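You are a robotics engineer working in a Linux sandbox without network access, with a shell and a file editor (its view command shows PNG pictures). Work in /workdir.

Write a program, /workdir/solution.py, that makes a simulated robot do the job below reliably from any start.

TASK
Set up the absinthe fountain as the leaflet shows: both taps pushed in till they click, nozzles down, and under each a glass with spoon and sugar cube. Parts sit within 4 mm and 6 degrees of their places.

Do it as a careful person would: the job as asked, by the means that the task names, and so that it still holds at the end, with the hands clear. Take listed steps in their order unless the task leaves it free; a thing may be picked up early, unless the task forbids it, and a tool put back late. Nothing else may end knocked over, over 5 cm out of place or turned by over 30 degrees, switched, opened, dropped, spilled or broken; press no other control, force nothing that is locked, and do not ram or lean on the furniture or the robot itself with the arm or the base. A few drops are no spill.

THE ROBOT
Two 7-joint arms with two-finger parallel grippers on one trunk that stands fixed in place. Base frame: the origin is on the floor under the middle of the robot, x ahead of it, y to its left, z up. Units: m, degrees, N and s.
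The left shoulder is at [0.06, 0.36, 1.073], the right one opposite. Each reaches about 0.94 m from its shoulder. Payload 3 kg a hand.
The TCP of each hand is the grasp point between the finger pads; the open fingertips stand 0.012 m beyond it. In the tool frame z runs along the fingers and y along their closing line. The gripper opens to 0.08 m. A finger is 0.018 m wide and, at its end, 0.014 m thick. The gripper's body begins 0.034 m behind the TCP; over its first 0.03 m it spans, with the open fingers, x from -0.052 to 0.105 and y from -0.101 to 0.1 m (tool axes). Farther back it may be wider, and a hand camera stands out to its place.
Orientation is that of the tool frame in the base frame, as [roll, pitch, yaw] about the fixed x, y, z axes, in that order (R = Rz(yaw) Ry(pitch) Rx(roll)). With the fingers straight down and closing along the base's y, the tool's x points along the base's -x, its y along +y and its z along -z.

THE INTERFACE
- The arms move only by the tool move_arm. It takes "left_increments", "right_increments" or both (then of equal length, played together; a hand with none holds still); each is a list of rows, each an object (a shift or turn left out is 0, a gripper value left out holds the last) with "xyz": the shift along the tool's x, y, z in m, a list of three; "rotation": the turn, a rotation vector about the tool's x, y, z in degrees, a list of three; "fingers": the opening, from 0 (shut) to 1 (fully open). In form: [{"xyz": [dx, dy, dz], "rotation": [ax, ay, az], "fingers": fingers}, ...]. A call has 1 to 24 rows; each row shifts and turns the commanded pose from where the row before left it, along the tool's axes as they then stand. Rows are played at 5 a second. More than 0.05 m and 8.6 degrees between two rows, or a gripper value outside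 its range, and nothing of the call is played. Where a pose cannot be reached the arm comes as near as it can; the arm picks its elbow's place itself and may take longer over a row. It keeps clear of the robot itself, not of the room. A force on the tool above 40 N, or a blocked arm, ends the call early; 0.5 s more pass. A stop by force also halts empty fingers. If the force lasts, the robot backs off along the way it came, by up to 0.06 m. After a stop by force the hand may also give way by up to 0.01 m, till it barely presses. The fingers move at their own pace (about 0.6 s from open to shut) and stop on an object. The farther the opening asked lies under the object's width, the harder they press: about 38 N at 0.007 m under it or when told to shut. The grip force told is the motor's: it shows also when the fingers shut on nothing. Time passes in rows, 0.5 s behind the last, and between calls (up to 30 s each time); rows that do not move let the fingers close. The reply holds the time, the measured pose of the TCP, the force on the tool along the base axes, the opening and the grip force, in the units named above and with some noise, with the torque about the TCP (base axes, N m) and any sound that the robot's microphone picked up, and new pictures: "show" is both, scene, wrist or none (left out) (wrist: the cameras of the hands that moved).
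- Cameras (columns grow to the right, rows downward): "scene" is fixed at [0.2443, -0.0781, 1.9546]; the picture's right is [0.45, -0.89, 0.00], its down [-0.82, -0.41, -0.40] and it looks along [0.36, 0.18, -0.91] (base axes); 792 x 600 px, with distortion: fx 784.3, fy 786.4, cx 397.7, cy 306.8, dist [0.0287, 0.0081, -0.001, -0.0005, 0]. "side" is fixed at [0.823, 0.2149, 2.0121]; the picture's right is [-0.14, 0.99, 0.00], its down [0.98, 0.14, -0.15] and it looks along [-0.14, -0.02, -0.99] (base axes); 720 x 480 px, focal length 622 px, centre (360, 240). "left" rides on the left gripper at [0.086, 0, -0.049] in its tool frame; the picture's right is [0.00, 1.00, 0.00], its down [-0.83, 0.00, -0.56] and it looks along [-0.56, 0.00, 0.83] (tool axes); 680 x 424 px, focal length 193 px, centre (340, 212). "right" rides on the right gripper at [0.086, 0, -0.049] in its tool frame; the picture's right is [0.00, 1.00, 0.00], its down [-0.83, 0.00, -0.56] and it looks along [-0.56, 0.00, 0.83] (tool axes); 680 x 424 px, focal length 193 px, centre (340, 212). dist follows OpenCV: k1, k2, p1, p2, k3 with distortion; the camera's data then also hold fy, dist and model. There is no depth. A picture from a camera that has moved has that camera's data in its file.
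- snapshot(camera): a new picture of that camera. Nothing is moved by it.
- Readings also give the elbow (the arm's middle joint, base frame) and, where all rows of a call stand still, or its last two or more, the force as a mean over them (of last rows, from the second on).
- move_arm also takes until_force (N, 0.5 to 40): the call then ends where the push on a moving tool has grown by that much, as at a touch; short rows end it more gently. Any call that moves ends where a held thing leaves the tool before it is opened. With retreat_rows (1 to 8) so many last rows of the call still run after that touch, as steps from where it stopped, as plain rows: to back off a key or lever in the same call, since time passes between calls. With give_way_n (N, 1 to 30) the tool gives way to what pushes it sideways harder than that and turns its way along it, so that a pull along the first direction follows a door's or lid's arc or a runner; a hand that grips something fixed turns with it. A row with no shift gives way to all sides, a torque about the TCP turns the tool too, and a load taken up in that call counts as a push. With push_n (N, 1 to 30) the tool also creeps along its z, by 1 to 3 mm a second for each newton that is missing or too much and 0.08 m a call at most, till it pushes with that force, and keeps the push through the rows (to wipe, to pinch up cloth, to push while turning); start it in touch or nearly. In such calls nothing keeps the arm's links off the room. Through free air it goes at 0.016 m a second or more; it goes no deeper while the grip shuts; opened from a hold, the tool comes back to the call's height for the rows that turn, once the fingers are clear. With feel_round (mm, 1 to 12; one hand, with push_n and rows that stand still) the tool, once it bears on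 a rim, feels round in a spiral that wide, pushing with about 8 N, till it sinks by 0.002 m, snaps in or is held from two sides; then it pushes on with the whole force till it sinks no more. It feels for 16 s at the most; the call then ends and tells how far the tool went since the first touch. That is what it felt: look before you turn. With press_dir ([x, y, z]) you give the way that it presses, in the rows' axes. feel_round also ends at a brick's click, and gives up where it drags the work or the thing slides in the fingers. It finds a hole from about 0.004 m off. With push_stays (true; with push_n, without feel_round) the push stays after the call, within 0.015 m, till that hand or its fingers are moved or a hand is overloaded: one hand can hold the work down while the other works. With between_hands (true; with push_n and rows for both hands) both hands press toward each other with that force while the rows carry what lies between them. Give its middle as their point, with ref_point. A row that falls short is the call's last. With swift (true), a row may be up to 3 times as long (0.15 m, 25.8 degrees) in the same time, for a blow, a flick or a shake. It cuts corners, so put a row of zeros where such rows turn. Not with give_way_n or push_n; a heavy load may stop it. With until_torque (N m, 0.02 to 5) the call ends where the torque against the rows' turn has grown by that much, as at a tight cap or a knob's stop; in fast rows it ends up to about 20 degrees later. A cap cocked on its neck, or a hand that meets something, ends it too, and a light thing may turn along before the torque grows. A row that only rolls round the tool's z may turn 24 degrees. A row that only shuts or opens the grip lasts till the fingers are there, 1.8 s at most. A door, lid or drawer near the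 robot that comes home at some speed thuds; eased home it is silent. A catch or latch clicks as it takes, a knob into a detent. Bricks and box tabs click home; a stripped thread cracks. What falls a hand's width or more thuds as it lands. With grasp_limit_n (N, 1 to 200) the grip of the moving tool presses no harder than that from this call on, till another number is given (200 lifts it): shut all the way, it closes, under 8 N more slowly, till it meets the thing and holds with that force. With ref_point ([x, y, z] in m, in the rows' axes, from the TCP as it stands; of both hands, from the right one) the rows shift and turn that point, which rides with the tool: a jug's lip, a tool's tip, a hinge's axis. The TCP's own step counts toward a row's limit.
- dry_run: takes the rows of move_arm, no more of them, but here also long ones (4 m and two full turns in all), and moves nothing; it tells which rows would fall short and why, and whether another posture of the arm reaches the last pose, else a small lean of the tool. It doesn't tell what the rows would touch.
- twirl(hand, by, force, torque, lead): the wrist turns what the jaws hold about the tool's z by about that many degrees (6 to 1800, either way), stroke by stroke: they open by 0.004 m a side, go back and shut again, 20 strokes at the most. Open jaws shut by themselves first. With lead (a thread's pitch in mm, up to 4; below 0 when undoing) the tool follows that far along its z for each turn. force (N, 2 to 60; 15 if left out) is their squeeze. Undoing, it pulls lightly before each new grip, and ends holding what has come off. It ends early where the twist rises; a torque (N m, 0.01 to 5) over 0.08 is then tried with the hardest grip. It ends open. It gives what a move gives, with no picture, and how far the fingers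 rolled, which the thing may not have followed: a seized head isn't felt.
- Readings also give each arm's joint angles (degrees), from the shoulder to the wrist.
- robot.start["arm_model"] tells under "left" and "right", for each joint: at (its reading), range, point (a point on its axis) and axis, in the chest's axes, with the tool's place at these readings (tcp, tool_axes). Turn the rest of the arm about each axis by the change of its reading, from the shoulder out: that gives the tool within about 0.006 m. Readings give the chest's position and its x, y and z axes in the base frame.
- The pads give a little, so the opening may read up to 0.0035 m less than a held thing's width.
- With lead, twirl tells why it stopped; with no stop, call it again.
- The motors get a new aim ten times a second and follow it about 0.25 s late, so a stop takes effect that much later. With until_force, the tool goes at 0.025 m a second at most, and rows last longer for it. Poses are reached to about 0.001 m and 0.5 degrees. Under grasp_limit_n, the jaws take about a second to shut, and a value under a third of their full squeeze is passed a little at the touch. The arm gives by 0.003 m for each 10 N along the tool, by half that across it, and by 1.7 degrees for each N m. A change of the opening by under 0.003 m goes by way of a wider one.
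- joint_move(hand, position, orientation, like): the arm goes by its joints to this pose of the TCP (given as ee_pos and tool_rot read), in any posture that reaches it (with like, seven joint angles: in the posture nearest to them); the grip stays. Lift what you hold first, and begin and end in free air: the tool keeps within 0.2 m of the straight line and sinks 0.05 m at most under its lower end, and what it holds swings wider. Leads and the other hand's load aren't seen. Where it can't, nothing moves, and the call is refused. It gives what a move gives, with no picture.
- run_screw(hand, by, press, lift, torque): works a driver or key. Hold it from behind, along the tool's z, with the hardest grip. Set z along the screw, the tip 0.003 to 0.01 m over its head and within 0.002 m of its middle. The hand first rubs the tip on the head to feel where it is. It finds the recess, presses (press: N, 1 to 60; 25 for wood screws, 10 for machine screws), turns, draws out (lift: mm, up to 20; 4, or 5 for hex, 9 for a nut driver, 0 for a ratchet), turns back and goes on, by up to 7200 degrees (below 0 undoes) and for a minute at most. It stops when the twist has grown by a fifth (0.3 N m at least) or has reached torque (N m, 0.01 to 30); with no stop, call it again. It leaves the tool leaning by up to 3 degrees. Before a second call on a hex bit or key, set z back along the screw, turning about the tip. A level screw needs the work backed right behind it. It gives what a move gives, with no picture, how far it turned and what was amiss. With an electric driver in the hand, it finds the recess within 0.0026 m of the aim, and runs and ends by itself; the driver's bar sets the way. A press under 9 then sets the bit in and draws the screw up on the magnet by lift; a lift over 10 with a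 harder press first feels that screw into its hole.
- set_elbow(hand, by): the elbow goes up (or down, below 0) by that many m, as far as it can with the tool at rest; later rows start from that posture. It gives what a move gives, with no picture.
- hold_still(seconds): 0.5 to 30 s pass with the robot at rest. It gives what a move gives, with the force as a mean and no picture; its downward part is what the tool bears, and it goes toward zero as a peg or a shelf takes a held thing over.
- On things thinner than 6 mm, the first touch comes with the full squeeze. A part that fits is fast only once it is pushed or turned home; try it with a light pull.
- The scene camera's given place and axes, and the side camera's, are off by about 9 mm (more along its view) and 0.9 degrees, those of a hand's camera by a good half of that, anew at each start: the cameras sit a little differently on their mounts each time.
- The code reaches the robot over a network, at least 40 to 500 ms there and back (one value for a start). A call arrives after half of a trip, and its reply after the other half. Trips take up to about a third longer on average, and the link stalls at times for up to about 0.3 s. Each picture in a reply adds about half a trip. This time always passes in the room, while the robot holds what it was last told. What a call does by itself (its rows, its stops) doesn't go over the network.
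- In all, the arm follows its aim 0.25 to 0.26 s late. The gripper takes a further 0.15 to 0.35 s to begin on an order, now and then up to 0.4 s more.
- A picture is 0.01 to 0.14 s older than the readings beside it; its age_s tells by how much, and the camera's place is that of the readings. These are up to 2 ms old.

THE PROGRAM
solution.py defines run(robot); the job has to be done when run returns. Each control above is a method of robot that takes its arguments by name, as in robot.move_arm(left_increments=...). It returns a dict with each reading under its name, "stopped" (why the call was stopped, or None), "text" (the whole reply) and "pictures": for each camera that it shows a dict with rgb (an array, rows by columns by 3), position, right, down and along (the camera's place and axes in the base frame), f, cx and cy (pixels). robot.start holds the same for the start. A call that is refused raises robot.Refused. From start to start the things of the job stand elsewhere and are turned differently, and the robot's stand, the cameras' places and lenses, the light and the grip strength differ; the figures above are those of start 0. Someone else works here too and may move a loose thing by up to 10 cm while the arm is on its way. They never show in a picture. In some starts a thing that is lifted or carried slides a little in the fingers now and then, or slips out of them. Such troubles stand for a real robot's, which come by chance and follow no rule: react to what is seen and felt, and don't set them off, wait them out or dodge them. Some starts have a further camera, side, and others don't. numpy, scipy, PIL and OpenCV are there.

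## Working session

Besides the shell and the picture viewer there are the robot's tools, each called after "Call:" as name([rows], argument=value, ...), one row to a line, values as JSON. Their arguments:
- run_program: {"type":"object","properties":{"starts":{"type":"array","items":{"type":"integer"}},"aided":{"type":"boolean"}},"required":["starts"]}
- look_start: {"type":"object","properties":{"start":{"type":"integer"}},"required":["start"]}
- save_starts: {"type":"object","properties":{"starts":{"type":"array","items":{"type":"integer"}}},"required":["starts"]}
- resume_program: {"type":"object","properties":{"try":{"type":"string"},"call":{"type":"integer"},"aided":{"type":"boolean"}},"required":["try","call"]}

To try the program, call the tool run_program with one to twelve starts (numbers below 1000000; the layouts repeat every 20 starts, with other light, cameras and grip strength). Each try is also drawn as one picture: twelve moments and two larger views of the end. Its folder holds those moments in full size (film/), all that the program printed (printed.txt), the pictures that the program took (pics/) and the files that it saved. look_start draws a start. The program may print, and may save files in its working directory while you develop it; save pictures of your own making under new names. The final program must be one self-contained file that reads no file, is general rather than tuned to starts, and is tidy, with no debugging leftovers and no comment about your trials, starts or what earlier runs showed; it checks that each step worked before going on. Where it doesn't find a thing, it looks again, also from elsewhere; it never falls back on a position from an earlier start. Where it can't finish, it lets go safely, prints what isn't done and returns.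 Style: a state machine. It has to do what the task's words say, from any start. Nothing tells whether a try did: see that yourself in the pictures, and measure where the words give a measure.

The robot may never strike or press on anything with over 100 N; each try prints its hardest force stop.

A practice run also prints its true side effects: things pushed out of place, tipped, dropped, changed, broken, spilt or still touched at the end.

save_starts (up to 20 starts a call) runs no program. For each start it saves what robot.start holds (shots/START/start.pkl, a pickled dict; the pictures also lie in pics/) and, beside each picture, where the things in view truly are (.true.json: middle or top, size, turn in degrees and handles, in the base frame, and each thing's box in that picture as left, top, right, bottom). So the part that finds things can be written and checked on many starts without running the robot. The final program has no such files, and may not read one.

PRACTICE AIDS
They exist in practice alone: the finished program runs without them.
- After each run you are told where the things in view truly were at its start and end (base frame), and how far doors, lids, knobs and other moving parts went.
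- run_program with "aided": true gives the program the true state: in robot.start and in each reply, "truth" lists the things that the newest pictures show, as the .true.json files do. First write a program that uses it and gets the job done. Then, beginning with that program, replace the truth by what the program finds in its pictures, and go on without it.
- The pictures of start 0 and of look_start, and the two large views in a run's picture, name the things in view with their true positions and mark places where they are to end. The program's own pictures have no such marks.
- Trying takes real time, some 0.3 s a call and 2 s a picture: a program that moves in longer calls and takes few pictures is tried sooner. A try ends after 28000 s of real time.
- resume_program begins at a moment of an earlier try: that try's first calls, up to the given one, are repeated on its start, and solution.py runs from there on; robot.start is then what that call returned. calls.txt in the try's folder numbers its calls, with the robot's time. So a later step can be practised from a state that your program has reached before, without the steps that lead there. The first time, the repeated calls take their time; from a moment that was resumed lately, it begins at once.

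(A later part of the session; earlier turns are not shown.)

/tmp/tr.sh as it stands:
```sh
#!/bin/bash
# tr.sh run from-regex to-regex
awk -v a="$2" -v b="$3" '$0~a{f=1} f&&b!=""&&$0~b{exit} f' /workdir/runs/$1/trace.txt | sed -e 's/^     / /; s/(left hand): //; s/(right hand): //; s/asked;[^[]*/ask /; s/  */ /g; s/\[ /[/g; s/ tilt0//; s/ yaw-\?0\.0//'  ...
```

Call:
run_program(starts=[71,75,77,78,79,70,72,73])

```text
start 71: the program ran to its end; ended at 1357 s after 794 calls; force stops 0; side effects: none; picture: runs/028_start71/film.png
truly, at the start (base frame, m): fountain base middle [0.789, 0.187, 0.76], turned -76.0 degrees; fountain stem middle [0.59, 0.552, 0.812], turned -137.0 degrees; fountain globe middle [0.83, 0.458, 0.807], turned 98.0 degrees; ice basket middle [0.691, 0.47, 0.778], turned -16.0 degrees; fountain lid middle [0.721, 0.563, 0.761], turned -1.0 degrees; absinthe glass middle [0.791, -0.058, 0.789], turned -146.0 degrees; absinthe spoon middle [0.601, 0.089, 0.758], turned 154.0 degrees; sugar cube middle [0.826, -0.139, 0.748], turned -38.0 degrees; absinthe glass middle [0.789, -0.233, 0.789], turned -89.0 degrees; absinthe spoon middle [0.572, 0.029, 0.758], turned 154.0 degrees; sugar cube middle [0.632, -0.081, 0.748], turned -88.0 degrees; fountain tap middle [0.621, 0.304, 0.776], turned -86.0 degrees; fountain tap middle [0.628, 0.204, 0.776], turned -86.0 degrees; spoon rest middle [0.596, 0.054, 0.748], turned -116.0 degrees; tap block middle [0.624, 0.254, 0.753], turned -86.0 degrees; back bar lamp switch rocker middle [0.57, 0.685, 1.193], turned to 7.0 degrees (shut -7.0, open 7.0)
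truly, at the end (base frame, m): fountain base middle [0.774, 0.187, 0.76], turned -96.0 degrees; fountain stem middle [0.774, 0.187, 0.828], turned -96.0 degrees; fountain globe middle [0.774, 0.187, 0.948], turned 83.0 degrees; ice basket middle [0.774, 0.187, 0.989], turned -3.0 degrees; fountain lid middle [0.774, 0.186, 1.041], turned 6.0 degrees; absinthe glass middle [0.785, 0.283, 0.807], turned -170.0 degrees; absinthe spoon middle [0.757, 0.285, 0.856], turned 174.0 degrees; sugar cube middle [0.765, 0.09, 0.865], turned -6.0 degrees; absinthe glass middle [0.765, 0.091, 0.805], turned -95.0 degrees; absinthe spoon middle [0.737, 0.093, 0.856], turned 174.0 degrees; sugar cube middle [0.786, 0.282, 0.866], turned -101.0 degrees; fountain tap middle [0.784, 0.265, 0.939], turned 173.0 degrees; fountain tap middle [0.764, 0.108, 0.939], turned -7.0 degrees; tap block middle [0.625, 0.254, 0.753], turned -86.0 degrees; back bar lamp switch rocker middle [0.57, 0.685, 1.193], turned to 7.0 degrees (shut -7.0, open 7.0); sugar dish middle [0.66, -0.185, 0.744], turned 0.0 degrees
truly, parts that move: back bar lamp switch rocker turns from -7 (shut) to 7 (open) degrees: 7 at the start, 7 to 7 on the way, 7 at the end
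Setback in CARRY: the left hand did not get through (stopped in row 14 (left hand): the held thing left the tool; the commanded pose is now the measured one).
Setback in CARRY: the left hand did not get through (stopped in row 13 (left hand): the held thing left the tool; the commanded pose is now the measured one).
The basket is no longer where it was.
The left glass does not sit true.
The left cube does not sit true.
The left tap does not sit true.
The left tap does not sit true.
The fountain is set up.

start 75: the program ran to its end; ended at 988 s after 620 calls; force stops 0; side effects: none; picture: runs/028_start75/film.png
truly, at the start (base frame, m): fountain base middle [0.81, 0.212, 0.76], turned -90.0 degrees; fountain stem middle [0.589, 0.473, 0.812], turned 11.0 degrees; fountain globe middle [0.73, 0.471, 0.807], turned 21.0 degrees; ice basket middle [0.589, 0.573, 0.778], turned -71.0 degrees; fountain lid middle [0.751, 0.674, 0.761], turned 169.0 degrees; absinthe glass middle [0.779, -0.023, 0.789], turned 2.0 degrees; absinthe spoon middle [0.623, 0.019, 0.758], turned -167.0 degrees; sugar cube middle [0.891, -0.093, 0.748], turned -122.0 degrees; absinthe glass middle [0.833, -0.167, 0.789], turned 150.0 degrees; absinthe spoon middle [0.638, -0.045, 0.758], turned -167.0 degrees; sugar cube middle [0.698, 0.138, 0.748], turned 4.0 degrees; fountain tap middle [0.604, 0.346, 0.776], turned -72.0 degrees; fountain tap middle [0.635, 0.251, 0.776], turned -72.0 degrees; spoon rest middle [0.642, -0.01, 0.748], turned -77.0 degrees; sugar dish middle [0.66, -0.135, 0.744], turned 0.0 degrees; tap block middle [0.62, 0.299, 0.753], turned -72.0 degrees
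truly, at the end (base frame, m): fountain base middle [0.795, 0.272, 0.76], turned -96.0 degrees; fountain stem middle [0.795, 0.273, 0.828], turned 84.0 degrees; fountain globe middle [0.796, 0.273, 0.948], turned 84.0 degrees; ice basket middle [0.795, 0.273, 0.989], turned -77.0 degrees; fountain lid middle [0.795, 0.273, 1.041], turned 133.0 degrees; absinthe glass middle [0.806, 0.368, 0.805], turned -3.0 degrees; absinthe spoon middle [0.758, 0.18, 0.856], turned 175.0 degrees; sugar cube middle [0.786, 0.177, 0.865], turned -5.0 degrees; absinthe glass middle [0.786, 0.176, 0.805], turned 160.0 degrees; absinthe spoon middle [0.777, 0.373, 0.856], turned 174.0 degrees; sugar cube middle [0.804, 0.37, 0.865], turned -95.0 degrees; fountain tap middle [0.804, 0.352, 0.939], turned 174.0 degrees; fountain tap middle [0.787, 0.194, 0.939], turned -6.0 degrees; tap block middle [0.619, 0.299, 0.753], turned -72.0 degrees; back bar lamp switch rocker middle [0.57, 0.735, 1.193], turned to 7.0 degrees (shut -7.0, open 7.0)
truly, parts that move: back bar lamp switch rocker turns from -7 (shut) to 7 (open) degrees: 7 at the start, 7 to 7 on the way, 7 at the end
The left cube does not sit true.
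The fountain is set up.

start 77: the program ran to its end; ended at 952 s after 542 calls; force stops 0; side effects: none; picture: runs/028_start77/film.png
truly, at the start (base frame, m): fountain base middle [0.799, 0.075, 0.76], turned -93.0 degrees; fountain stem middle [0.92, 0.375, 0.812], turned 116.0 degrees; fountain globe middle [0.628, 0.356, 0.807], turned -161.0 degrees; ice basket middle [0.568, 0.226, 0.778], turned 120.0 degrees; fountain lid middle [0.79, 0.302, 0.761], turned -159.0 degrees; absinthe glass middle [0.853, -0.139, 0.789], turned 26.0 degrees; absinthe spoon middle [0.607, -0.118, 0.758], turned -177.0 degrees; sugar cube middle [0.646, -0.052, 0.748], turned 176.0 degrees; absinthe glass middle [0.875, -0.25, 0.789], turned 78.0 degrees; absinthe spoon middle [0.611, -0.184, 0.758], turned -177.0 degrees; sugar cube middle [0.741, -0.317, 0.752], turned -19.0 degrees; fountain tap middle [0.62, 0.13, 0.776], turned -81.0 degrees; fountain tap middle [0.635, 0.031, 0.776], turned -81.0 degrees; tap block middle [0.628, 0.08, 0.753], turned -81.0 degrees; spoon rest middle [0.62, -0.15, 0.748], turned -87.0 degrees; sugar dish middle [0.747, -0.335, 0.744], turned -24.0 degrees
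truly, at the end (base frame, m): fountain base middle [0.799, 0.075, 0.76], turned -93.0 degrees; fountain stem middle [0.798, 0.075, 0.828], turned 87.0 degrees; fountain globe middle [0.799, 0.075, 0.948], turned -93.0 degrees; ice basket middle [0.799, 0.075, 0.989], turned 117.0 degrees; fountain lid middle [0.798, 0.074, 1.041], turned -160.0 degrees; absinthe glass middle [0.795, -0.022, 0.805], turned 37.0 degrees; absinthe spoon middle [0.766, -0.021, 0.856], turned 177.0 degrees; sugar cube middle [0.804, 0.167, 0.865], turned 88.0 degrees; absinthe glass middle [0.804, 0.171, 0.805], turned 75.0 degrees; absinthe spoon middle [0.775, 0.172, 0.856], turned 177.0 degrees; sugar cube middle [0.794, -0.023, 0.865], turned -3.0 degrees; fountain tap middle [0.803, 0.154, 0.939], turned 177.0 degrees; fountain tap middle [0.795, -0.004, 0.939], turned -3.0 degrees; back bar lamp switch rocker middle [0.57, 0.585, 1.193], turned to 7.0 degrees (shut -7.0, open 7.0); spoon rest middle [0.62, -0.15, 0.748], turned -87.0 degrees
truly, parts that move: back bar lamp switch rocker turns from -7 (shut) to 7 (open) degrees: 7 at the start, 7 to 7 on the way, 7 at the end
The globe is no longer where it was.
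The fountain is set up.

start 78: the program ran to its end; ended at 975 s after 573 calls; force stops 0; side effects: none; picture: runs/028_start78/film.png
truly, at the start (base frame, m): fountain base middle [0.796, 0.137, 0.76], turned 90.0 degrees; fountain stem middle [0.588, 0.191, 0.812], turned 146.0 degrees; fountain globe middle [0.801, 0.385, 0.807], turned 177.0 degrees; ice basket middle [0.687, 0.338, 0.778], turned -125.0 degrees; fountain lid middle [0.803, 0.506, 0.761], turned 61.0 degrees; absinthe glass middle [0.812, -0.131, 0.789], turned -133.0 degrees; absinthe spoon middle [0.64, -0.127, 0.758], turned -177.0 degrees; sugar cube middle [0.856, -0.221, 0.748], turned 8.0 degrees; absinthe glass middle [0.931, -0.295, 0.789], turned 93.0 degrees; absinthe spoon middle [0.643, -0.193, 0.758], turned -177.0 degrees; sugar cube middle [0.668, -0.361, 0.748], turned 61.0 degrees; fountain tap middle [0.644, 0.085, 0.776], turned -114.0 degrees; fountain tap middle [0.602, -0.006, 0.776], turned -114.0 degrees; spoon rest middle [0.653, -0.16, 0.748], turned -87.0 degrees; sugar dish middle [0.66, -0.285, 0.744], turned 0.0 degrees; tap block middle [0.623, 0.039, 0.753], turned -114.0 degrees
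truly, at the end (base frame, m): fountain base middle [0.782, 0.122, 0.76], turned -90.0 degrees; fountain stem middle [0.782, 0.122, 0.828], turned 90.0 degrees; fountain globe middle [0.782, 0.122, 0.948], turned 90.0 degrees; ice basket middle [0.782, 0.122, 0.989], turned -124.0 degrees; fountain lid middle [0.781, 0.122, 1.041], turned 62.0 degrees; absinthe glass middle [0.784, 0.219, 0.805], turned -134.0 degrees; absinthe spoon middle [0.756, 0.219, 0.856], turned 179.0 degrees; sugar cube middle [0.784, 0.221, 0.865], turned -1.0 degrees; absinthe glass middle [0.782, 0.026, 0.805], turned 137.0 degrees; absinthe spoon middle [0.751, 0.026, 0.856], turned 180.0 degrees; sugar cube middle [0.781, 0.024, 0.865], turned 90.0 degrees; fountain tap middle [0.781, 0.202, 0.939], turned -180.0 degrees; fountain tap middle [0.782, 0.043, 0.939], turned 0.0 degrees; back bar lamp switch rocker middle [0.57, 0.585, 1.193], turned to 7.0 degrees (shut -7.0, open 7.0); sugar dish middle [0.66, -0.285, 0.744], turned 0.0 degrees; spoon rest middle [0.653, -0.16, 0.748], turned -87.0 degrees
truly, parts that move: back bar lamp switch rocker turns from -7 (shut) to 7 (open) degrees: 7 at the start, 7 to 7 on the way, 7 at the end
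The fountain is set up.

start 79: the program ran to its end; ended at 954 s after 576 calls; force stops 0; side effects: none; picture: runs/028_start79/film.png
truly, at the start (base frame, m): fountain base middle [0.765, 0.113, 0.76], turned -88.0 degrees; fountain stem middle [0.633, 0.356, 0.812], turned -12.0 degrees; fountain globe middle [0.809, 0.364, 0.807], turned -93.0 degrees; ice basket middle [0.667, 0.454, 0.778], turned -113.0 degrees; fountain lid middle [0.761, 0.497, 0.761], turned -59.0 degrees; absinthe glass middle [0.727, -0.377, 0.789], turned 96.0 degrees; absinthe spoon middle [0.67, -0.105, 0.758], turned 174.0 degrees; sugar cube middle [0.794, -0.212, 0.748], turned 134.0 degrees; absinthe glass middle [0.874, -0.159, 0.789], turned 45.0 degrees; absinthe spoon middle [0.664, -0.171, 0.758], turned 174.0 degrees; sugar cube middle [0.666, -0.007, 0.748], turned 135.0 degrees; fountain tap middle [0.574, 0.176, 0.776], turned -65.0 degrees; fountain tap middle [0.615, 0.085, 0.776], turned -65.0 degrees; back bar lamp switch rocker middle [0.57, 0.585, 1.193], turned to 7.0 degrees (shut -7.0, open 7.0); spoon rest middle [0.678, -0.139, 0.748], turned -96.0 degrees; sugar dish middle [0.66, -0.285, 0.744], turned 0.0 degrees
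truly, at the end (base frame, m): fountain base middle [0.765, 0.113, 0.76], turned -88.0 degrees; fountain stem middle [0.765, 0.113, 0.828], turned -88.0 degrees; fountain globe middle [0.765, 0.112, 0.948], turned -88.0 degrees; ice basket middle [0.766, 0.113, 0.989], turned -111.0 degrees; fountain lid middle [0.765, 0.114, 1.041], turned -86.0 degrees; absinthe glass middle [0.764, 0.209, 0.805], turned 98.0 degrees; absinthe spoon middle [0.735, 0.208, 0.856], turned -178.0 degrees; sugar cube middle [0.768, 0.013, 0.865], turned -178.0 degrees; absinthe glass middle [0.768, 0.017, 0.805], turned 47.0 degrees; absinthe spoon middle [0.74, 0.013, 0.856], turned -178.0 degrees; sugar cube middle [0.761, 0.207, 0.865], turned 2.0 degrees; fountain tap middle [0.762, 0.192, 0.939], turned -178.0 degrees; fountain tap middle [0.768, 0.033, 0.939], turned 2.0 degrees; back bar lamp switch rocker middle [0.57, 0.585, 1.193], turned to 7.0 degrees (shut -7.0, open 7.0); sugar dish middle [0.66, -0.285, 0.744], turned 0.0 degrees; tap block middle [0.595, 0.13, 0.753], turned -65.0 degrees
truly, parts that move: back bar lamp switch rocker turns from -7 (shut) to 7 (open) degrees: 7 at the start, 7 to 7 on the way, 7 at the end
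The fountain is set up.

start 70: the program ran to its end; ended at 998 s after 547 calls; force stops 0; side effects: none; picture: runs/028_start70/film.png
truly, at the start (base frame, m): fountain base middle [0.79, 0.219, 0.76], turned -86.0 degrees; fountain stem middle [0.806, 0.579, 0.812], turned -18.0 degrees; fountain globe middle [0.818, 0.474, 0.807], turned -86.0 degrees; ice basket middle [0.666, 0.378, 0.778], turned 2.0 degrees; fountain lid middle [0.703, 0.597, 0.761], turned -141.0 degrees; absinthe glass middle [0.786, -0.003, 0.789], turned -72.0 degrees; absinthe spoon middle [0.64, 0.019, 0.758], turned -178.0 degrees; sugar cube middle [0.708, -0.215, 0.748], turned -121.0 degrees; absinthe glass middle [0.804, -0.097, 0.789], turned -111.0 degrees; absinthe spoon middle [0.643, -0.047, 0.758], turned -178.0 degrees; sugar cube middle [0.539, 0.056, 0.748], turned -31.0 degrees; fountain tap middle [0.652, 0.199, 0.776], turned -106.0 degrees; fountain tap middle [0.624, 0.103, 0.776], turned -106.0 degrees; spoon rest middle [0.652, -0.014, 0.748], turned -88.0 degrees; sugar dish middle [0.66, -0.135, 0.744], turned 0.0 degrees; tap block middle [0.638, 0.151, 0.753], turned -106.0 degrees
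truly, at the end (base frame, m): fountain base middle [0.79, 0.219, 0.76], turned -96.0 degrees; fountain stem middle [0.79, 0.219, 0.828], turned -96.0 degrees; fountain globe middle [0.79, 0.219, 0.948], turned -96.0 degrees; ice basket middle [0.789, 0.219, 0.989], turned -4.0 degrees; fountain lid middle [0.789, 0.219, 1.041], turned -147.0 degrees; absinthe glass middle [0.802, 0.315, 0.805], turned -78.0 degrees; absinthe spoon middle [0.769, 0.318, 0.856], turned 174.0 degrees; sugar cube middle [0.708, -0.215, 0.748], turned -121.0 degrees; absinthe glass middle [0.78, 0.124, 0.805], turned -117.0 degrees; absinthe spoon middle [0.769, 0.318, 0.858], turned 174.0 degrees; sugar cube middle [0.539, 0.056, 0.748], turned -31.0 degrees; fountain tap middle [0.652, 0.199, 0.776], turned -106.0 degrees; fountain tap middle [0.624, 0.103, 0.776], turned -106.0 degrees; tap block middle [0.638, 0.151, 0.753], turned -106.0 degrees
truly, parts that move: back bar lamp switch rocker turns from -7 (shut) to 7 (open) degrees: 7 at the start, 7 to 7 on the way, 7 at the end
Not found: spoon rest.
Not found: globe.
Setback in CARRY: the left hand did not get through (it fell short).
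The spoon is no longer where it was.
The spoon was not found again.
Not done: right spoon, left cube, right cube, left tap, right tap.

start 72: the program ran to its end; ended at 917 s after 575 calls; force stops 0; side effects: none; picture: runs/028_start72/film.png
truly, at the start (base frame, m): fountain base middle [0.792, 0.253, 0.76], turned -88.0 degrees; fountain stem middle [0.676, 0.589, 0.812], turned 17.0 degrees; fountain globe middle [0.647, 0.405, 0.807], turned 9.0 degrees; ice basket middle [0.556, 0.559, 0.778], turned -53.0 degrees; fountain lid middle [0.805, 0.501, 0.761], turned 2.0 degrees; absinthe glass middle [0.816, 0.038, 0.789], turned -117.0 degrees; absinthe spoon middle [0.644, 0.011, 0.758], turned -171.0 degrees; sugar cube middle [0.551, 0.166, 0.748], turned -115.0 degrees; absinthe glass middle [0.898, -0.147, 0.789], turned -70.0 degrees; absinthe spoon middle [0.654, -0.054, 0.758], turned -171.0 degrees; sugar cube middle [0.661, 0.076, 0.748], turned 105.0 degrees; fountain tap middle [0.64, 0.266, 0.776], turned -85.0 degrees; fountain tap middle [0.648, 0.167, 0.776], turned -85.0 degrees; spoon rest middle [0.66, -0.02, 0.748], turned -81.0 degrees; sugar dish middle [0.66, -0.135, 0.744], turned 0.0 degrees; tap block middle [0.645, 0.217, 0.753], turned -85.0 degrees
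truly, at the end (base frame, m): fountain base middle [0.793, 0.283, 0.76], turned -96.0 degrees; fountain stem middle [0.793, 0.283, 0.828], turned 83.0 degrees; fountain globe middle [0.793, 0.283, 0.948], turned 82.0 degrees; ice basket middle [0.793, 0.283, 0.989], turned -45.0 degrees; fountain lid middle [0.793, 0.283, 1.041], turned 10.0 degrees; absinthe glass middle [0.804, 0.378, 0.805], turned -123.0 degrees; absinthe spoon middle [0.775, 0.382, 0.856], turned 174.0 degrees; sugar cube middle [0.803, 0.379, 0.865], turned 173.0 degrees; absinthe glass middle [0.784, 0.187, 0.805], turned -61.0 degrees; absinthe spoon middle [0.756, 0.189, 0.856], turned 174.0 degrees; sugar cube middle [0.784, 0.186, 0.865], turned 174.0 degrees; fountain tap middle [0.803, 0.362, 0.939], turned 172.0 degrees; fountain tap middle [0.782, 0.204, 0.939], turned -8.0 degrees; tap block middle [0.645, 0.217, 0.753], turned -85.0 degrees; back bar lamp switch rocker middle [0.57, 0.735, 1.193], turned to 7.0 degrees (shut -7.0, open 7.0)
truly, parts that move: back bar lamp switch rocker turns from -7 (shut) to 7 (open) degrees: 7 at the start, 7 to 7 on the way, 7 at the end
The globe is no longer where it was.
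The fountain is set up.

start 73: the program ran to its end; ended at 1053 s after 566 calls; force stops 0; side effects: none; picture: runs/028_start73/film.png
truly, at the start (base frame, m): fountain base middle [0.73, 0.193, 0.76], turned -94.0 degrees; fountain stem middle [0.573, 0.463, 0.812], turned 112.0 degrees; fountain globe middle [0.766, 0.479, 0.807], turned 65.0 degrees; ice basket middle [0.576, 0.349, 0.778], turned -27.0 degrees; fountain lid middle [0.751, 0.615, 0.761], turned 146.0 degrees; absinthe glass middle [0.8, -0.022, 0.789], turned 121.0 degrees; absinthe spoon middle [0.633, -0.012, 0.758], turned 171.0 degrees; sugar cube middle [0.83, -0.152, 0.748], turned -59.0 degrees; absinthe glass middle [0.926, -0.123, 0.789], turned 81.0 degrees; absinthe spoon middle [0.623, -0.078, 0.758], turned 171.0 degrees; sugar cube middle [0.668, -0.27, 0.748], turned -170.0 degrees; fountain tap middle [0.567, 0.205, 0.776], turned -88.0 degrees; fountain tap middle [0.571, 0.105, 0.776], turned -88.0 degrees; spoon rest middle [0.639, -0.047, 0.748], turned -99.0 degrees; sugar dish middle [0.66, -0.185, 0.744], turned 0.0 degrees; tap block middle [0.569, 0.155, 0.753], turned -88.0 degrees
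truly, at the end (base frame, m): fountain base middle [0.73, 0.193, 0.76], turned -94.0 degrees; fountain stem middle [0.73, 0.193, 0.828], turned 88.0 degrees; fountain globe middle [0.73, 0.193, 0.948], turned 89.0 degrees; ice basket middle [0.73, 0.193, 0.989], turned -29.0 degrees; fountain lid middle [0.73, 0.194, 1.041], turned 145.0 degrees; absinthe glass middle [0.737, 0.289, 0.805], turned 101.0 degrees; absinthe spoon middle [0.705, 0.291, 0.856], turned 176.0 degrees; sugar cube middle [0.722, 0.094, 0.865], turned -3.0 degrees; absinthe glass middle [0.725, 0.095, 0.805], turned 108.0 degrees; absinthe spoon middle [0.694, 0.098, 0.856], turned 177.0 degrees; sugar cube middle [0.735, 0.288, 0.865], turned 176.0 degrees; fountain tap middle [0.73, 0.272, 0.939], turned 179.0 degrees; fountain tap middle [0.729, 0.114, 0.939], turned -1.0 degrees; tap block middle [0.569, 0.155, 0.753], turned -88.0 degrees; back bar lamp switch rocker middle [0.57, 0.685, 1.193], turned to 7.0 degrees (shut -7.0, open 7.0); sugar dish middle [0.66, -0.185, 0.744], turned 0.0 degrees
truly, parts that move: back bar lamp switch rocker turns from -7 (shut) to 7 (open) degrees: 7 at the start, 7 to 7 on the way, 7 at the end
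Setback in CARRY: the stem is not in the fingers.
The fountain is set up.
```

```bash
cd /workdir; /tmp/tr.sh 028_start70 '' '' | cut -c1-140 | tail -90
```

```text
 measure base 2 m0.38 d [0.2 0.8 0. ] -0.1 
 held base w14.1 
 held base w14.1 
 stop 151 row 10 ask [] [-0.6 -0.4 -11.5]
 lower 0.2
 measure base 2 m0.38 d [0.4 0.2 0. ] 0.0 
3 stem@0.81,0.58>0.79,0.22:L0(75>-6)3.6 call 157 t326 cpu3
 measure stem 2 m0.42 d [0. 0.7 0. ] -2.5 
 held stem w21.9 
 held stem w21.9 
 held stem w21.9 
 measure base 2 m0.37 d [0.1 -0.7 0. ] 0.1 
 stop 187 row 24 ask [] [-0.2 0.3 -2.6]
 lower 0.2
 measure stem 2 m0.46 d [-0.5 0. 0. ] -0.3 
4 globe@0.82,0.47>0.79,0.22:L0(-161>-171)1.6 call 193 t382 cpu1
 measure globe 2 m0.29 d [0. 0.8 0. ] 0.0 
 held globe w58.1 
 held globe w58.1 
 held globe w58.1 
 measure stem 2 m0.20 d [1. 0.4 0. ] 0.0 
 stop 225 row 22 ask [] [-0.4 0.5 -2.5]
 lower 0.3
 measure globe 2 m0.32 d [-1. -0.3 0. ] 0.1 
5 basket@0.67,0.38>0.79,0.22:L0(-150>-156)2.2 call 231 t438 cpu1
 measure basket 2 m0.49 d [0.2 0.8 0. ] 0.0 
 held basket w56.4 
 held basket w56.4 
 held basket w56.2 
 measure globe 2 m0.36 d [-0.2 0.1 0. ] -0.1 
 stop 266 row 5 ask [] [0.1 0.3 0.7]
 lower -0.0
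 measure basket 2 m0.51 d [-0.8 0.7 0. ] 0.0 
6 lid@0.70,0.60>0.79,0.22:L12(-30>-36)2.3 call 272 t501 cpu1
 measure lid 2 m0.52 d [-0.1 -0.3 0. ] 0.0 
 held lid w17.0 
 held lid w17.0 
 held lid w17.0 
 measure basket 2 m0.48 d [-0.6 -0.1 0. ] 0.0 
 stop 300 row 17 ask [] [0.6 0.2 0.5]
 lower -1.1
 measure lid 2 m0.45 d [0.1 -0. 0. ] 0.0 
7 right glass@0.80,-0.10>0.78,0.12:R36(60>54)2.7 call 306 t554 cpu6
 measure glass 2 m0.30 d [0.4 0.2 0. ] 0.0 
 held glass w59.2 
 held glass w59.2 
 held glass w59.2 
 measure base 2 m0.28 d [0.2 1.4 0. ] -0.0 
 stop 334 row 13 ask [] [0.7 -0.1 1. ]
 lower -0.1
 measure glass 2 m0.29 d [-0.2 0.4 0. ] 0.0 
8 left glass@0.79,-0.00>0.80,0.32:L36(-45>-51)3.0 call 340 t610 cpu2
 measure glass 2 m0.38 d [-0.1 -0.1 0. ] 0.0 
 held glass w58.2 
 held glass w58.2 
 held glass w58.2 
 measure base 2 m0.34 d [-0.2 -1.8 0. ] -0.2 
 stop 372 row 13 ask [] [-0.4 -0.1 0.1]
 lower -0.0
 measure glass 2 m0.36 d [1.4 0. 0. ] 0.0 
9 ~spoon@0.67,0.02>0.78,0.12:L24(3>-6)4.9 call 378 t674 cpu8
 measure spoon 2 m0.56 d [0.8 -0.5 0. ] -0.2 
 held spoon w8.4 
 held spoon w8.4 
 stop 407 row 20 ask [] [0.2 0.3 -1.2]
 lower -2.8
 measure spoon 2 m0.44 d [-0.8 -0.2 0. ] -0.1 
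10 ~spoon@0.67,-0.05>0.78,0.12:L24(2>-6)4.9 call 413 t734 cpu10
 measure spoon 2 m0.60 d [0.8 -0.1 0. ] 0.0 
 held spoon w8.6 
 held spoon w8.6 
 stop 443 row 17 ask [] [1.1 0.2 -0.5]
 lower -2.1
 measure spoon 2 m0.48 d [4.2 -1.1 0. ] -0.5 
11 left spoon@0.78,0.12>0.80,0.31:L10(-7>-6)3.8 call 449 t790 cpu5
 measure spoon 2 m0.35 d [-0.5 -0.4 0. ] 1.8 
 held spoon w9.5 
 held spoon w9.5 
 held spoon w9.5 
 measure glass 2 m0.27 d [0. -0.2 0. ] 0.0 
 stop 478 row 17 ask [] [-0.4 0.5 -0.1]
 lower -0.7
 measure spoon 2 m0.50 d [-2.1 0.1 0. ] 0.2 
12 right spoon@0.78,0.12>0.78,0.12:L10(-6>-6)2.4 call 484 t846 cpu1
 measure spoon 2 m0.09 d [0. 0. 0.] 0.0 
 search 491
 measure base 3 m0.28 d [0. 1.4 0. ] 0.5 
 measure tap block 3 m0.45 d [-0.3 -0.4 0. ] -0.1 
 finish 544
cpu 283.672230378 calls 547 wall 1602.747549533844 MB 574 t 997.9
```

```bash
cd /workdir; /tmp/tr.sh 028_start73 '' '^4 '; echo; /tmp/tr.sh 028_start71 '' ''
```

```text
 survey 0
found 16 cpu37 table 0.7399
1 stem@0.57,0.46>0.73,0.19:L0(22>-4)1.7 call 34 t65 cpu3
 measure stem 2 m0.49 d [-0.3 -0.3 0. ] 0.5 
 held stem w21.9 
 SETBACK carry the stem is not in the fingers
 recover 49
 search 52
 measure basket 3 m0.40 d [-0.6 0.7 0. ] 0.0 
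2 stem@0.57,0.46>0.73,0.19:L0(-158>176)1.8 call 62 t138 cpu3
 measure stem 2 m0.46 d [-0.3 0.8 0. ] 0.2 
 held stem w22.2 
 held stem w22.2 
 held stem w22.2 
 measure base 2 m0.35 d [-0.7 0.9 0. ] -0.0 
 stop 92 row 24 ask [] [-0.6 -0.2 -2.3]
 lower 0.1
 measure stem 2 m0.49 d [0.3 0.1 0. ] -0.1 
3 globe@0.77,0.48>0.73,0.19:L0(-55>-34)1.8 call 98 t220 cpu2
 measure globe 2 m0.39 d [-0.4 0.5 0. ] 0.1 
 held globe w58.1 
 held globe w57.9 
 held globe w57.9 
 measure stem 2 m0.37 d [0.1 -0.9 0. ] 0.0 
 stop 128 row 22 ask [] [0.6 1.6 -2.9]
 lower 1.8
 measure globe 2 m0.39 d [-0.8 0.1 0. ] 2.6 

 survey 0
found 16 cpu36 table 0.7398
1 base@0.79,0.19>0.77,0.19:L0(-76>-96)1.2 call 34 t62 cpu2
 measure base 2 m0.39 d [-0.5 0.2 0. ] 0.0 
 held base w14.0 
 held base w14.0 
 lower 0.2
 measure base 2 m0.38 d [-0.6 0. 0. ] 0.1 
2 stem@0.59,0.55>0.77,0.19:L0(-49>-6)2.3 call 69 t137 cpu4
 measure stem 2 m0.45 d [-0.1 -0.2 0. ] 1.2 
 held stem w22.1 
 stop 85 row 14 the held thing left the tool; the comman [] [-0.5 -0.4 0.6]
 SETBACK carry the left hand did not get through (stopped in row 14 the held thing left the tool; the commanded pose is now the measured one)
 recover 85
 search 88
 measure tap block 3 m0.45 d [-0.2 0.2 0. ] 0.1 
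 measure basket 3 m0.24 d [-0.3 -0.2 0. ] 0.0 
 measure tap 3 m0.38 d [-0.2 0.6 0. ] 0.8 
3 stem@0.59,0.44>0.77,0.19:L0(-40>-6)2.0 call 99 t187 cpu4
 measure stem 2 m0.45 d [0. 0.1 0. ] 3.2 
 held stem w21.8 
 held stem w21.8 
 held stem w21.8 
 measure base 2 m0.34 d [0.1 -0.5 0. ] 0.0 
 stop 135 row 3 ask [] [0. 0.5 -2. ]
 lower 0.2
 measure stem 2 m0.45 d [-0.7 0.3 0. ] -1.9 
4 globe@0.83,0.46>0.77,0.19:L0(-52>-68)1.8 call 141 t276 cpu2
 measure globe 2 m0.40 d [-0.3 0.4 0. ] 0.1 
 held globe w58.3 
 stop 158 row 13 the held thing left the tool; the comman [] [1.1 -0.6 0.2]
 SETBACK carry the left hand did not get through (stopped in row 13 the held thing left the tool; the commanded pose is now the measured one)
 recover 158
 search 161
5 globe@0.81,0.37>0.77,0.19:L0(-163>-173)1.6 call 169 t319 cpu1
 measure globe 2 m0.26 d [0.7 0.1 0. ] 0.1 
 held globe w58.4 
 held globe w58.4 
 held globe w58.4 
 measure stem 2 m0.26 d [0.4 0.2 0. ] 0.0 
 stop 198 row 24 ask [] [0.2 0.4 -2.3]
 lower 0.3
 measure globe 2 m0.31 d [-0.5 -0.3 0. ] -0.3 
6 basket@0.69,0.47>0.77,0.19:L0(-150>-143)2.1 call 204 t402 cpu2
 measure basket 2 m0.02 d [0. 0. 0.] 0.0 
 search 212
 measure lid 3 m0.45 d [0.3 -0.1 0. ] 0.0 
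7 basket@0.68,0.40>0.77,0.19:L0(-150>-143)2.1 call 222 t431 cpu2
 measure basket 2 m0.45 d [0.8 -0.3 0. ] 0.0 
 held basket w57.5 
 held basket w57.5 
 held basket w57.5 
 measure globe 2 m0.32 d [-0. 0.2 0. ] 0.1 
 stop 255 row 6 ask [] [-0.8 0.2 0.3]
 lower 0.3
 measure basket 2 m0.48 d [0.3 0.7 0. ] 0.0 
8 lid@0.72,0.56>0.77,0.19:L0(60>67)2.6 call 261 t505 cpu2
 measure lid 2 m0.44 d [-0.7 -0.1 0. ] 0.0 
 held lid w17.4 
 held lid w17.3 
 held lid w17.3 
 measure basket 2 m0.46 d [-0.7 -0.8 0. ] 0.0 
 stop 291 row 17 ask [] [1. -0.3 0.4]
 lower -1.1
 measure lid 2 m0.49 d [-0.1 -0.1 0. ] 0.0 
9 right glass@0.79,-0.23>0.76,0.09:R36(60>54)2.8 call 297 t563 cpu4
 measure glass 2 m0.39 d [-0.7 0.4 0. ] 0.0 
 held glass w58.6 
 held glass w58.6 
 held glass w58.6 
 measure base 2 m0.34 d [0.3 2.1 0. ] -0.1 
 stop 329 row 13 ask [] [-0.6 -0.1 -0.7]
 lower -0.2
 measure glass 2 m0.37 d [0.4 -0.1 0. ] 0.0 
10 left glass@0.79,-0.06>0.78,0.28:L36(-45>-66)3.1 call 335 t627 cpu2
 measure glass 2 m0.35 d [-0.4 0.3 0. ] 0.0 
 held glass w58.1 
 held glass w58.2 
 held glass w58.2 
 slide 3.1 mm 1.5 deg 
 measure base 2 m0.32 d [-0.2 -2.5 0. ] 0.1 
 stop 372 row 10 ask [] [-0.4 -0.5 -0.7]
 lower 1.8
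 measure glass 2 m0.22 d [4.6 -4.6 0. ] 0.0 
 measure glass 5 m0.21 d [4.8 -1.1 0. ] 0.0 
11 left glass@0.79,0.28>0.78,0.28:L36(-96>-96)1.3 call 389 t712 cpu1
 measure glass 2 m0.17 d [-3.2 -0.7 0. ] 0.0 
 held glass w58.5 
 held glass w58.5 
 held glass w58.5 
 measure base 2 m0.34 d [-0.8 -0.2 0. ] -0.3 
 stop 415 row 13 ask [] [0.6 0.9 0.8]
 lower -0.1
 measure glass 2 m0.18 d [0. -1.7 0. ] 0.0 
12 left spoon@0.63,0.08>0.78,0.28:L20(-26>-6)4.0 call 421 t756 cpu5
 measure spoon 2 m0.56 d [0.3 -0.1 0. ] -0.1 
 held spoon w9.7 
 held spoon w9.7 
 held spoon w9.7 
 measure glass 2 m0.24 d [4.1 2.4 0. ] 0.0 
 lower -3.4
 measure spoon 2 m0.37 d [-5. -0.2 0. ] 0.4 
 measure spoon 5 m0.46 d [-2.6 -0.8 0. ] -0.7 
13 right spoon@0.60,0.02>0.76,0.09:L10(-26>-6)3.0 call 471 t836 cpu1
 measure spoon 2 m0.53 d [-0.2 0.3 0. ] 0.1 
 held spoon w9.7 
 held spoon w9.7 
 held spoon w9.7 
 measure glass 2 m0.24 d [-2.3 -1. 0. ] 0.0 
 stop 501 row 18 ask [] [0.1 -0.3 0. ]
 lower -0.5
 measure spoon 2 m0.51 d [1.2 -0.6 0. ] -0.1 
14 right cube@0.83,-0.14>0.76,0.09:R48(-127>-96)3.5 call 507 t890 cpu6
 measure cube 2 m0.53 d [0.2 -0.6 0. ] -1.0 
 held cube w15.6 
 held cube w15.6 
 held cube w15.6 
 measure spoon 2 m0.60 d [0.5 -0.1 0. ] -0.0 
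 stop 539 row 16 ask [] [-0.4 0.7 0.6]
 lower -0.6
 measure cube 2 m0.26 d [0.2 0.8 0. ] -3.0 
15 left cube@0.63,-0.08>0.78,0.28:L24(-89>-96)5.1 call 545 t955 cpu3
 measure cube 2 m0.33 d [-0.6 0.2 0. ] 3.0 
 held cube w15.3 
 held cube w15.3 
 held cube w15.3 
 measure spoon 2 m0.34 d [2.6 -3.1 0. ] -6.7 
 stop 575 row 11 ask [] [-0.5 -0.3 1.1]
 lower 5.1
 measure cube 2 m0.46 d [-6.1 -1.2 0. ] 0.2 
 measure cube 5 m0.40 d [-5.9 -0.8 0. ] 0.4 
16 left cube@0.78,0.28>0.79,0.28:L36(-99>-100)2.0 call 593 t1041 cpu1
 measure cube 2 m0.43 d [0.5 -0.8 0. ] 1.6 
 held cube w15.6 
 held cube w15.6 
 held cube w15.5 
 measure spoon 2 m0.28 d [-1. -1.8 0. ] -6.5 
 stop 624 row 14 ask [] [0. 0.7 0.2]
 lower 0.2
 measure cube 2 m0.48 d [1.1 -1.5 0. ] -1.2 
17 left tap@0.60,0.30>0.79,0.28:L24(5>-98)2.8 call 630 t1092 cpu4
 measure tap 2 m0.36 d [-0.1 -0. 0. ] 0.9 
 held tap w16.0 
 held tap w16.1 
 held tap w16.1 
 held tap w16.0 
 measure globe 3 m0.33 d [-0.1 -0.1 0. ] 0.2 
 push_home 659
 stop 664 row 23 ask ['heard: snap'] [-1.1 2.6 0.8]
 press True [1.6 0. 1.9]
 measure tap 2 m0.41 d [-0.6 1.1 0. ] 0.0 
 measure tap 5 m0.37 d [-0.6 0.5 0. ] 0.0 
 true_up 679
 stop 692 row 8 ask [] [-0.4 3.6 4.1]
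 press False [0.7 -0.5 1.2]
 measure tap 2 m0.41 d [-0.6 0.5 0. ] 0.0 
 measure tap 5 m0.39 d [-0.6 0.4 0. ] 0.0 
 true_up 707
 stop 720 row 8 ask [] [0.2 1.8 1.3]
 press False [0.4 -1. 1.1]
 measure tap 2 m0.38 d [-1.2 0.7 0. ] 0.0 
18 right tap@0.61,0.20>0.76,0.09:R30(4>82)3.0 call 726 t1243 cpu1
 measure tap 2 m0.44 d [0.6 0.9 0. ] -0.1 
 held tap w16.1 
 held tap w16.1 
 held tap w16.1 
 held tap w16.1 
 measure globe 3 m0.30 d [0.1 0.5 0. ] 0.1 
 push_home 755
 stop 760 row 16 ask [] [-0.6 -1.7 1.7]
 press False [-2.2 -1. 1.6]
 held tap w16.1 
 767 ['heard: snap'] [-0.8 -2.7 2.3]
 press True [7.1 -0.2 3.1]
 measure tap 2 m0.46 d [0.4 -0.1 0. ] 0.0 
 inspect 774
 measure glass 4 m0.18 d [-1.2 0.4 0. ] 0.0 
 measure glass 4 m0.23 d [-0.4 -0.2 0. ] 0.0 
 measure spoon 4 m0.40 d [-1. 3.8 0. ] 7.8 
 measure spoon 4 m0.50 d [0.5 -0.1 0. ] -0.1 
 measure cube 4 m0.33 d [0.6 3.4 0. ] 1.0 
 measure cube 4 m0.30 d [0.2 -0.4 0. ] 4.4 
 measure tap 4 m0.39 d [0.2 -0.7 0. ] 0.0 
 measure tap 4 m0.39 d [-0.2 -0.1 0. ] 0.0 
 finish 792
cpu 200.211800462 calls 794 wall 2006.032424211502 MB 409 t 1357.0
```

```bash
cd /workdir; /tmp/tr.sh 028_start70 '' '^3 '; cat dev/lg.py; cat dev/findtest2.py; sed -n 30,80p dev/dv.py
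```

```text
 survey 0
found 15 cpu36 table 0.7392
 survey 34
found 15 cpu36 table 0.7405
 survey 68
found 16 cpu39 table 0.7398
1 base@0.79,0.22>0.79,0.22:L0(-86>-96)1.1 call 102 t224 cpu2
 measure base 2 m0.40 d [-0.8 0.3 0. ] -0.1 
 held base w14.0 
 SETBACK carry the left hand did not get through (it fell short)
 recover 116
 held base w14.0 
 stop 124 row 9 ask [] [1.1 0. -11.3]
 lower 0.2
2 base@0.79,0.22>0.79,0.22:L0(94>84)1.1 call 126 t285 cpu1
 measure base 2 m0.38 d [0.2 0.8 0. ] -0.1 
 held base w14.1 
 held base w14.1 
 stop 151 row 10 ask [] [-0.6 -0.4 -11.5]
 lower 0.2
 measure base 2 m0.38 d [0.4 0.2 0. ] 0.0 
exec(open('/workdir/dev/dv.py').read())
K={k.name:k for k in KIND.values()}
def load(run):
    if os.path.exists(f'/workdir/runs/{run}/log.pkl'): return pickle.load(open(f'/workdir/runs/{run}/log.pkl','rb'))
    f=open(f'/workdir/runs/{run}/log.pkls','rb');L=[]
    while True:
        try: L.append(pickle.load(f))
        except EOFError: return L
def view_of(e):
    rgb=cv2.imdecode(np.frombuffer(e['png'],np.uint8),1)
    return View(e['hand'],dict(rgb=rgb,f=e['f'],cx=e['centre'][0]+.5,cy=e['centre'][1]+.5),e['tool'],e['opening'],e['correction'],e['load'] and Part(K[e['load'][0]],e['load'][1]))
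def parts_of(e): return [Part(K[n],f,p) for n,f,p in e['parts']]
def true_parts(e): return [from_truth(t) for t in e['truth'] if t['name'] in KIND and 'size' in t]
def nearest_true(e,kind,frame):
    T=[p for p in true_parts(e) if p.kind is kind]
    return min(T,key=lambda p:gap(p.frame,frame)[0]) if T else None
def groups(run,states):
    L=load(run);out=[]
    for key,g in itertools.groupby(L,key=lambda e:(e['move'],e['state'])):
        if key[1] in states: out.append(list(g))
    return out
def error(kind,frame,true):
    a=wrap(yaw_of(frame)-yaw_of(true.frame),kind.period) if kind.period else 0
    return np.r_[(frame[:3,3]-true.position)*1e3,a]
RUNS=[f'022_start{s}' for s in (0,3,4,6,7,9)]
def room_in(run):
    import re
    s=open(f'/workdir/runs/{run}/trace.txt').read();s=s[s.index('Room('):];s=s[:s.index(']]))')+4]
    return eval(s.replace('array(','np.array(').replace('np.np.','np.'))
HOST={'stem':'base','globe':'stem','basket':'globe','lid':'basket','glass':'base','spoon':'glass','cube':'spoon','tap':'globe'}
def cases(kindname,runs=None):
    out=[]
    for run in runs or RUNS:
        for g in groups(run,('look','aim','check')):
            e=g[0]
            if e['state']=='aim':
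                if not e['step'] or HOST.get(e['part'][0])!=kindname: continue
                fr=min([f for n,f,p in e['parts'] if n==kindname],key=lambda f:gap(f,e['load'][1])[0])
            elif e['part'][0]==kindname: fr=e['part'][1]
            else: continue
            t=nearest_true(e,K[kindname],fr)
            if t is None or gap(t.frame,fr)[0]>.012: continue
            out.append((run[-2:]+e['state'][0]+str(e['move']),g,fr,t.frame))
    return out
def evaluate(C,kind,label='',show=1.8):
    E={};bad=[]
    for name,g,fr,t in C:
        others=[Part(kind if n==kind.name else K[n],f) for n,f,p in g[0]['parts'] if gap(f,fr)[0]>1e-6]
        s,tt={'look':(5,10),'aim':(3,3),'check':(4,6)}[g[0]['state']]
        f,m=fit(kind,fr,[view_of(e) for e in g],others,level_freedom(kind,s,tt))
        e=error(kind,f,Part(kind,t));E.setdefault(g[0]['state'],[]).append(np.r_[np.hypot(*e[:2]),abs(e[3]),m])
        if np.hypot(*e[:2])>show: bad.append('%s:%.1f'%(name,np.hypot(*e[:2])))
    print(label,kind.name,*['%s n%d rms%.2f max%.1f yaw%.1f m%.2f/%.2f |'%(s,len(v),np.sqrt(np.mean(np.array(v)[:,0]**2)),np.max(np.array(v)[:,0]),np.max(np.array(v)[:,1]),np.mean(np.array(v)[:,2]),np.min(np.array(v)[:,2])) for s,v in E.items()],*bad,flush=True)
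import time,resource
exec(open('/workdir/dev/lg.py').read())
for run in sys.argv[1:]:
    st=int(run.split('start')[1]);L=load(run)[:14];V=[view_of(e) for e in L];C,cloud=calibrate(V)
    room=measure_room(V,cloud);T=truth_parts(st%20);P=[];out=[];t0=time.time()
    pickle.dump(vars(room),open(f'/workdir/dev/room{st%20}.pkl','wb'))
    for k in INVENTORY:
        p=best_part(k,V,P,room.table,*room.corners())
        tt=[q for q in T if q.kind is k]
        if not p: out.append(k.name+' NONE!!!');continue
        near=best_views(k,p.frame,V,5);sc=Edges(k,p.frame,near,P,5).match()+.1*tint_match(k,p.frame,near,P)
        P.append(p)
        if not tt: out.append(k.name[-4:]+'%.0f(?)'%(sc*100));continue
        q=min(tt,key=lambda q:np.linalg.norm(q.position-p.position));d=(p.position-q.position)*1e3;a=wrap(yaw_of(p.frame)-yaw_of(q.frame),k.period) if k.period else 0
        out.append(k.name[-4:]+'%.0f'%(sc*100)+('(%.1f,%.1f,%.1f;%.0f)!!!'%(*d,a) if np.abs(d).max()>2 or abs(a)>5 else ''))
    print(st,'t%.0f'%(time.time()-t0),'back%.2f'%room.back,' '.join(out),flush=True)
        q=((uv-box[:2]+.5)*sc-.5)*16;cv2.circle(im,(int(q[0]),int(q[1])),10,(255,0,255),-1,cv2.LINE_AA,4)
    return im[::-1,::-1].copy()
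def sheet(ims,W=1500,f='/tmp/a.png'):
    rows=[[]];w=0
    for i in ims:
        if w+i.shape[1]>W and rows[-1]: rows.append([]);w=0
        rows[-1].append(i);w+=i.shape[1]+3
    R=[np.hstack([np.pad(i,((0,max(j.shape[0] for j in r)-i.shape[0]+3),(0,3),(0,0))) for i in r]) for r in rows]
    W=max(r.shape[1] for r in R);cv2.imwrite(f,np.vstack([np.pad(r,((0,0),(0,W-r.shape[1]),(0,0))) for r in R]))
def xviews(run,E):
    L=pickle.load(open(f'/workdir/runs/{run}/log.pkl','rb'))
    return [View(h,r['pictures'][h],tool_of(r,h),r.get(h+'_grip_width',.08),corr(E[h])) for t,h,r in L]
E0={'left':[-1.83,1.8,-1.33,-.24,.13,.15],'right':[-3.89,-8.38,-.45,-.06,.28,-.44]}
E6={'left':[-1.93,-1.01,5.65,.14,.39,.07],'right':[-4.02,.57,-1.99,-.25,.14,.17]}
def start_of(st): return pickle.load(open(f'/workdir/shots/{st%20}/start.pkl','rb'))
def arms_of(s):
    chest=pose(s['chest position']);chest[:3,:3]=np.transpose(s['chest axes'])
    return {h:Arm(s['arm_model'][h],chest) for h in HANDS}
DISHY={0:-.135,1:-.285,2:-.135,3:-.135,4:-.185,5:-.235,6:-.285,7:-.085,8:-.235,9:-.235,10:-.135,11:-.185,12:-.135,13:-.185,14:-.185,15:-.135,16:-.285,17:-.285,18:-.285,19:-.285}
def room_of(st):
    d=DISHY[st%20]
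    by=[p for p in truth_parts(st%20) if p.kind is BASE][0].position[1]
    return Room(.74,.511,.93,d-.143,d+.864,upright((1.005,by+.04,.87))@pose(turn=(0,-60,0)))

def tool_of(r,h):
    f=pose(r[h+'_ee_pos']);f[:3,:3]=Rotation.from_euler('xyz',r[h+'_tool_rot'],degrees=True).as_matrix();return f
SURV=(21,22,24,25,26,28,31,33,35,36)
def survey_of(st):
    L=pickle.load(open(f'/workdir/runs/014_start{st}/log.pkl','rb'));C,cloud,val=pickle.load(open(f'/workdir/runs/014_start{st}/cal.pkl','rb'))
    return [View(h,r['pictures'][h],tool_of(r,h),.08,C[h]) for t,h,r in L],cloud
```

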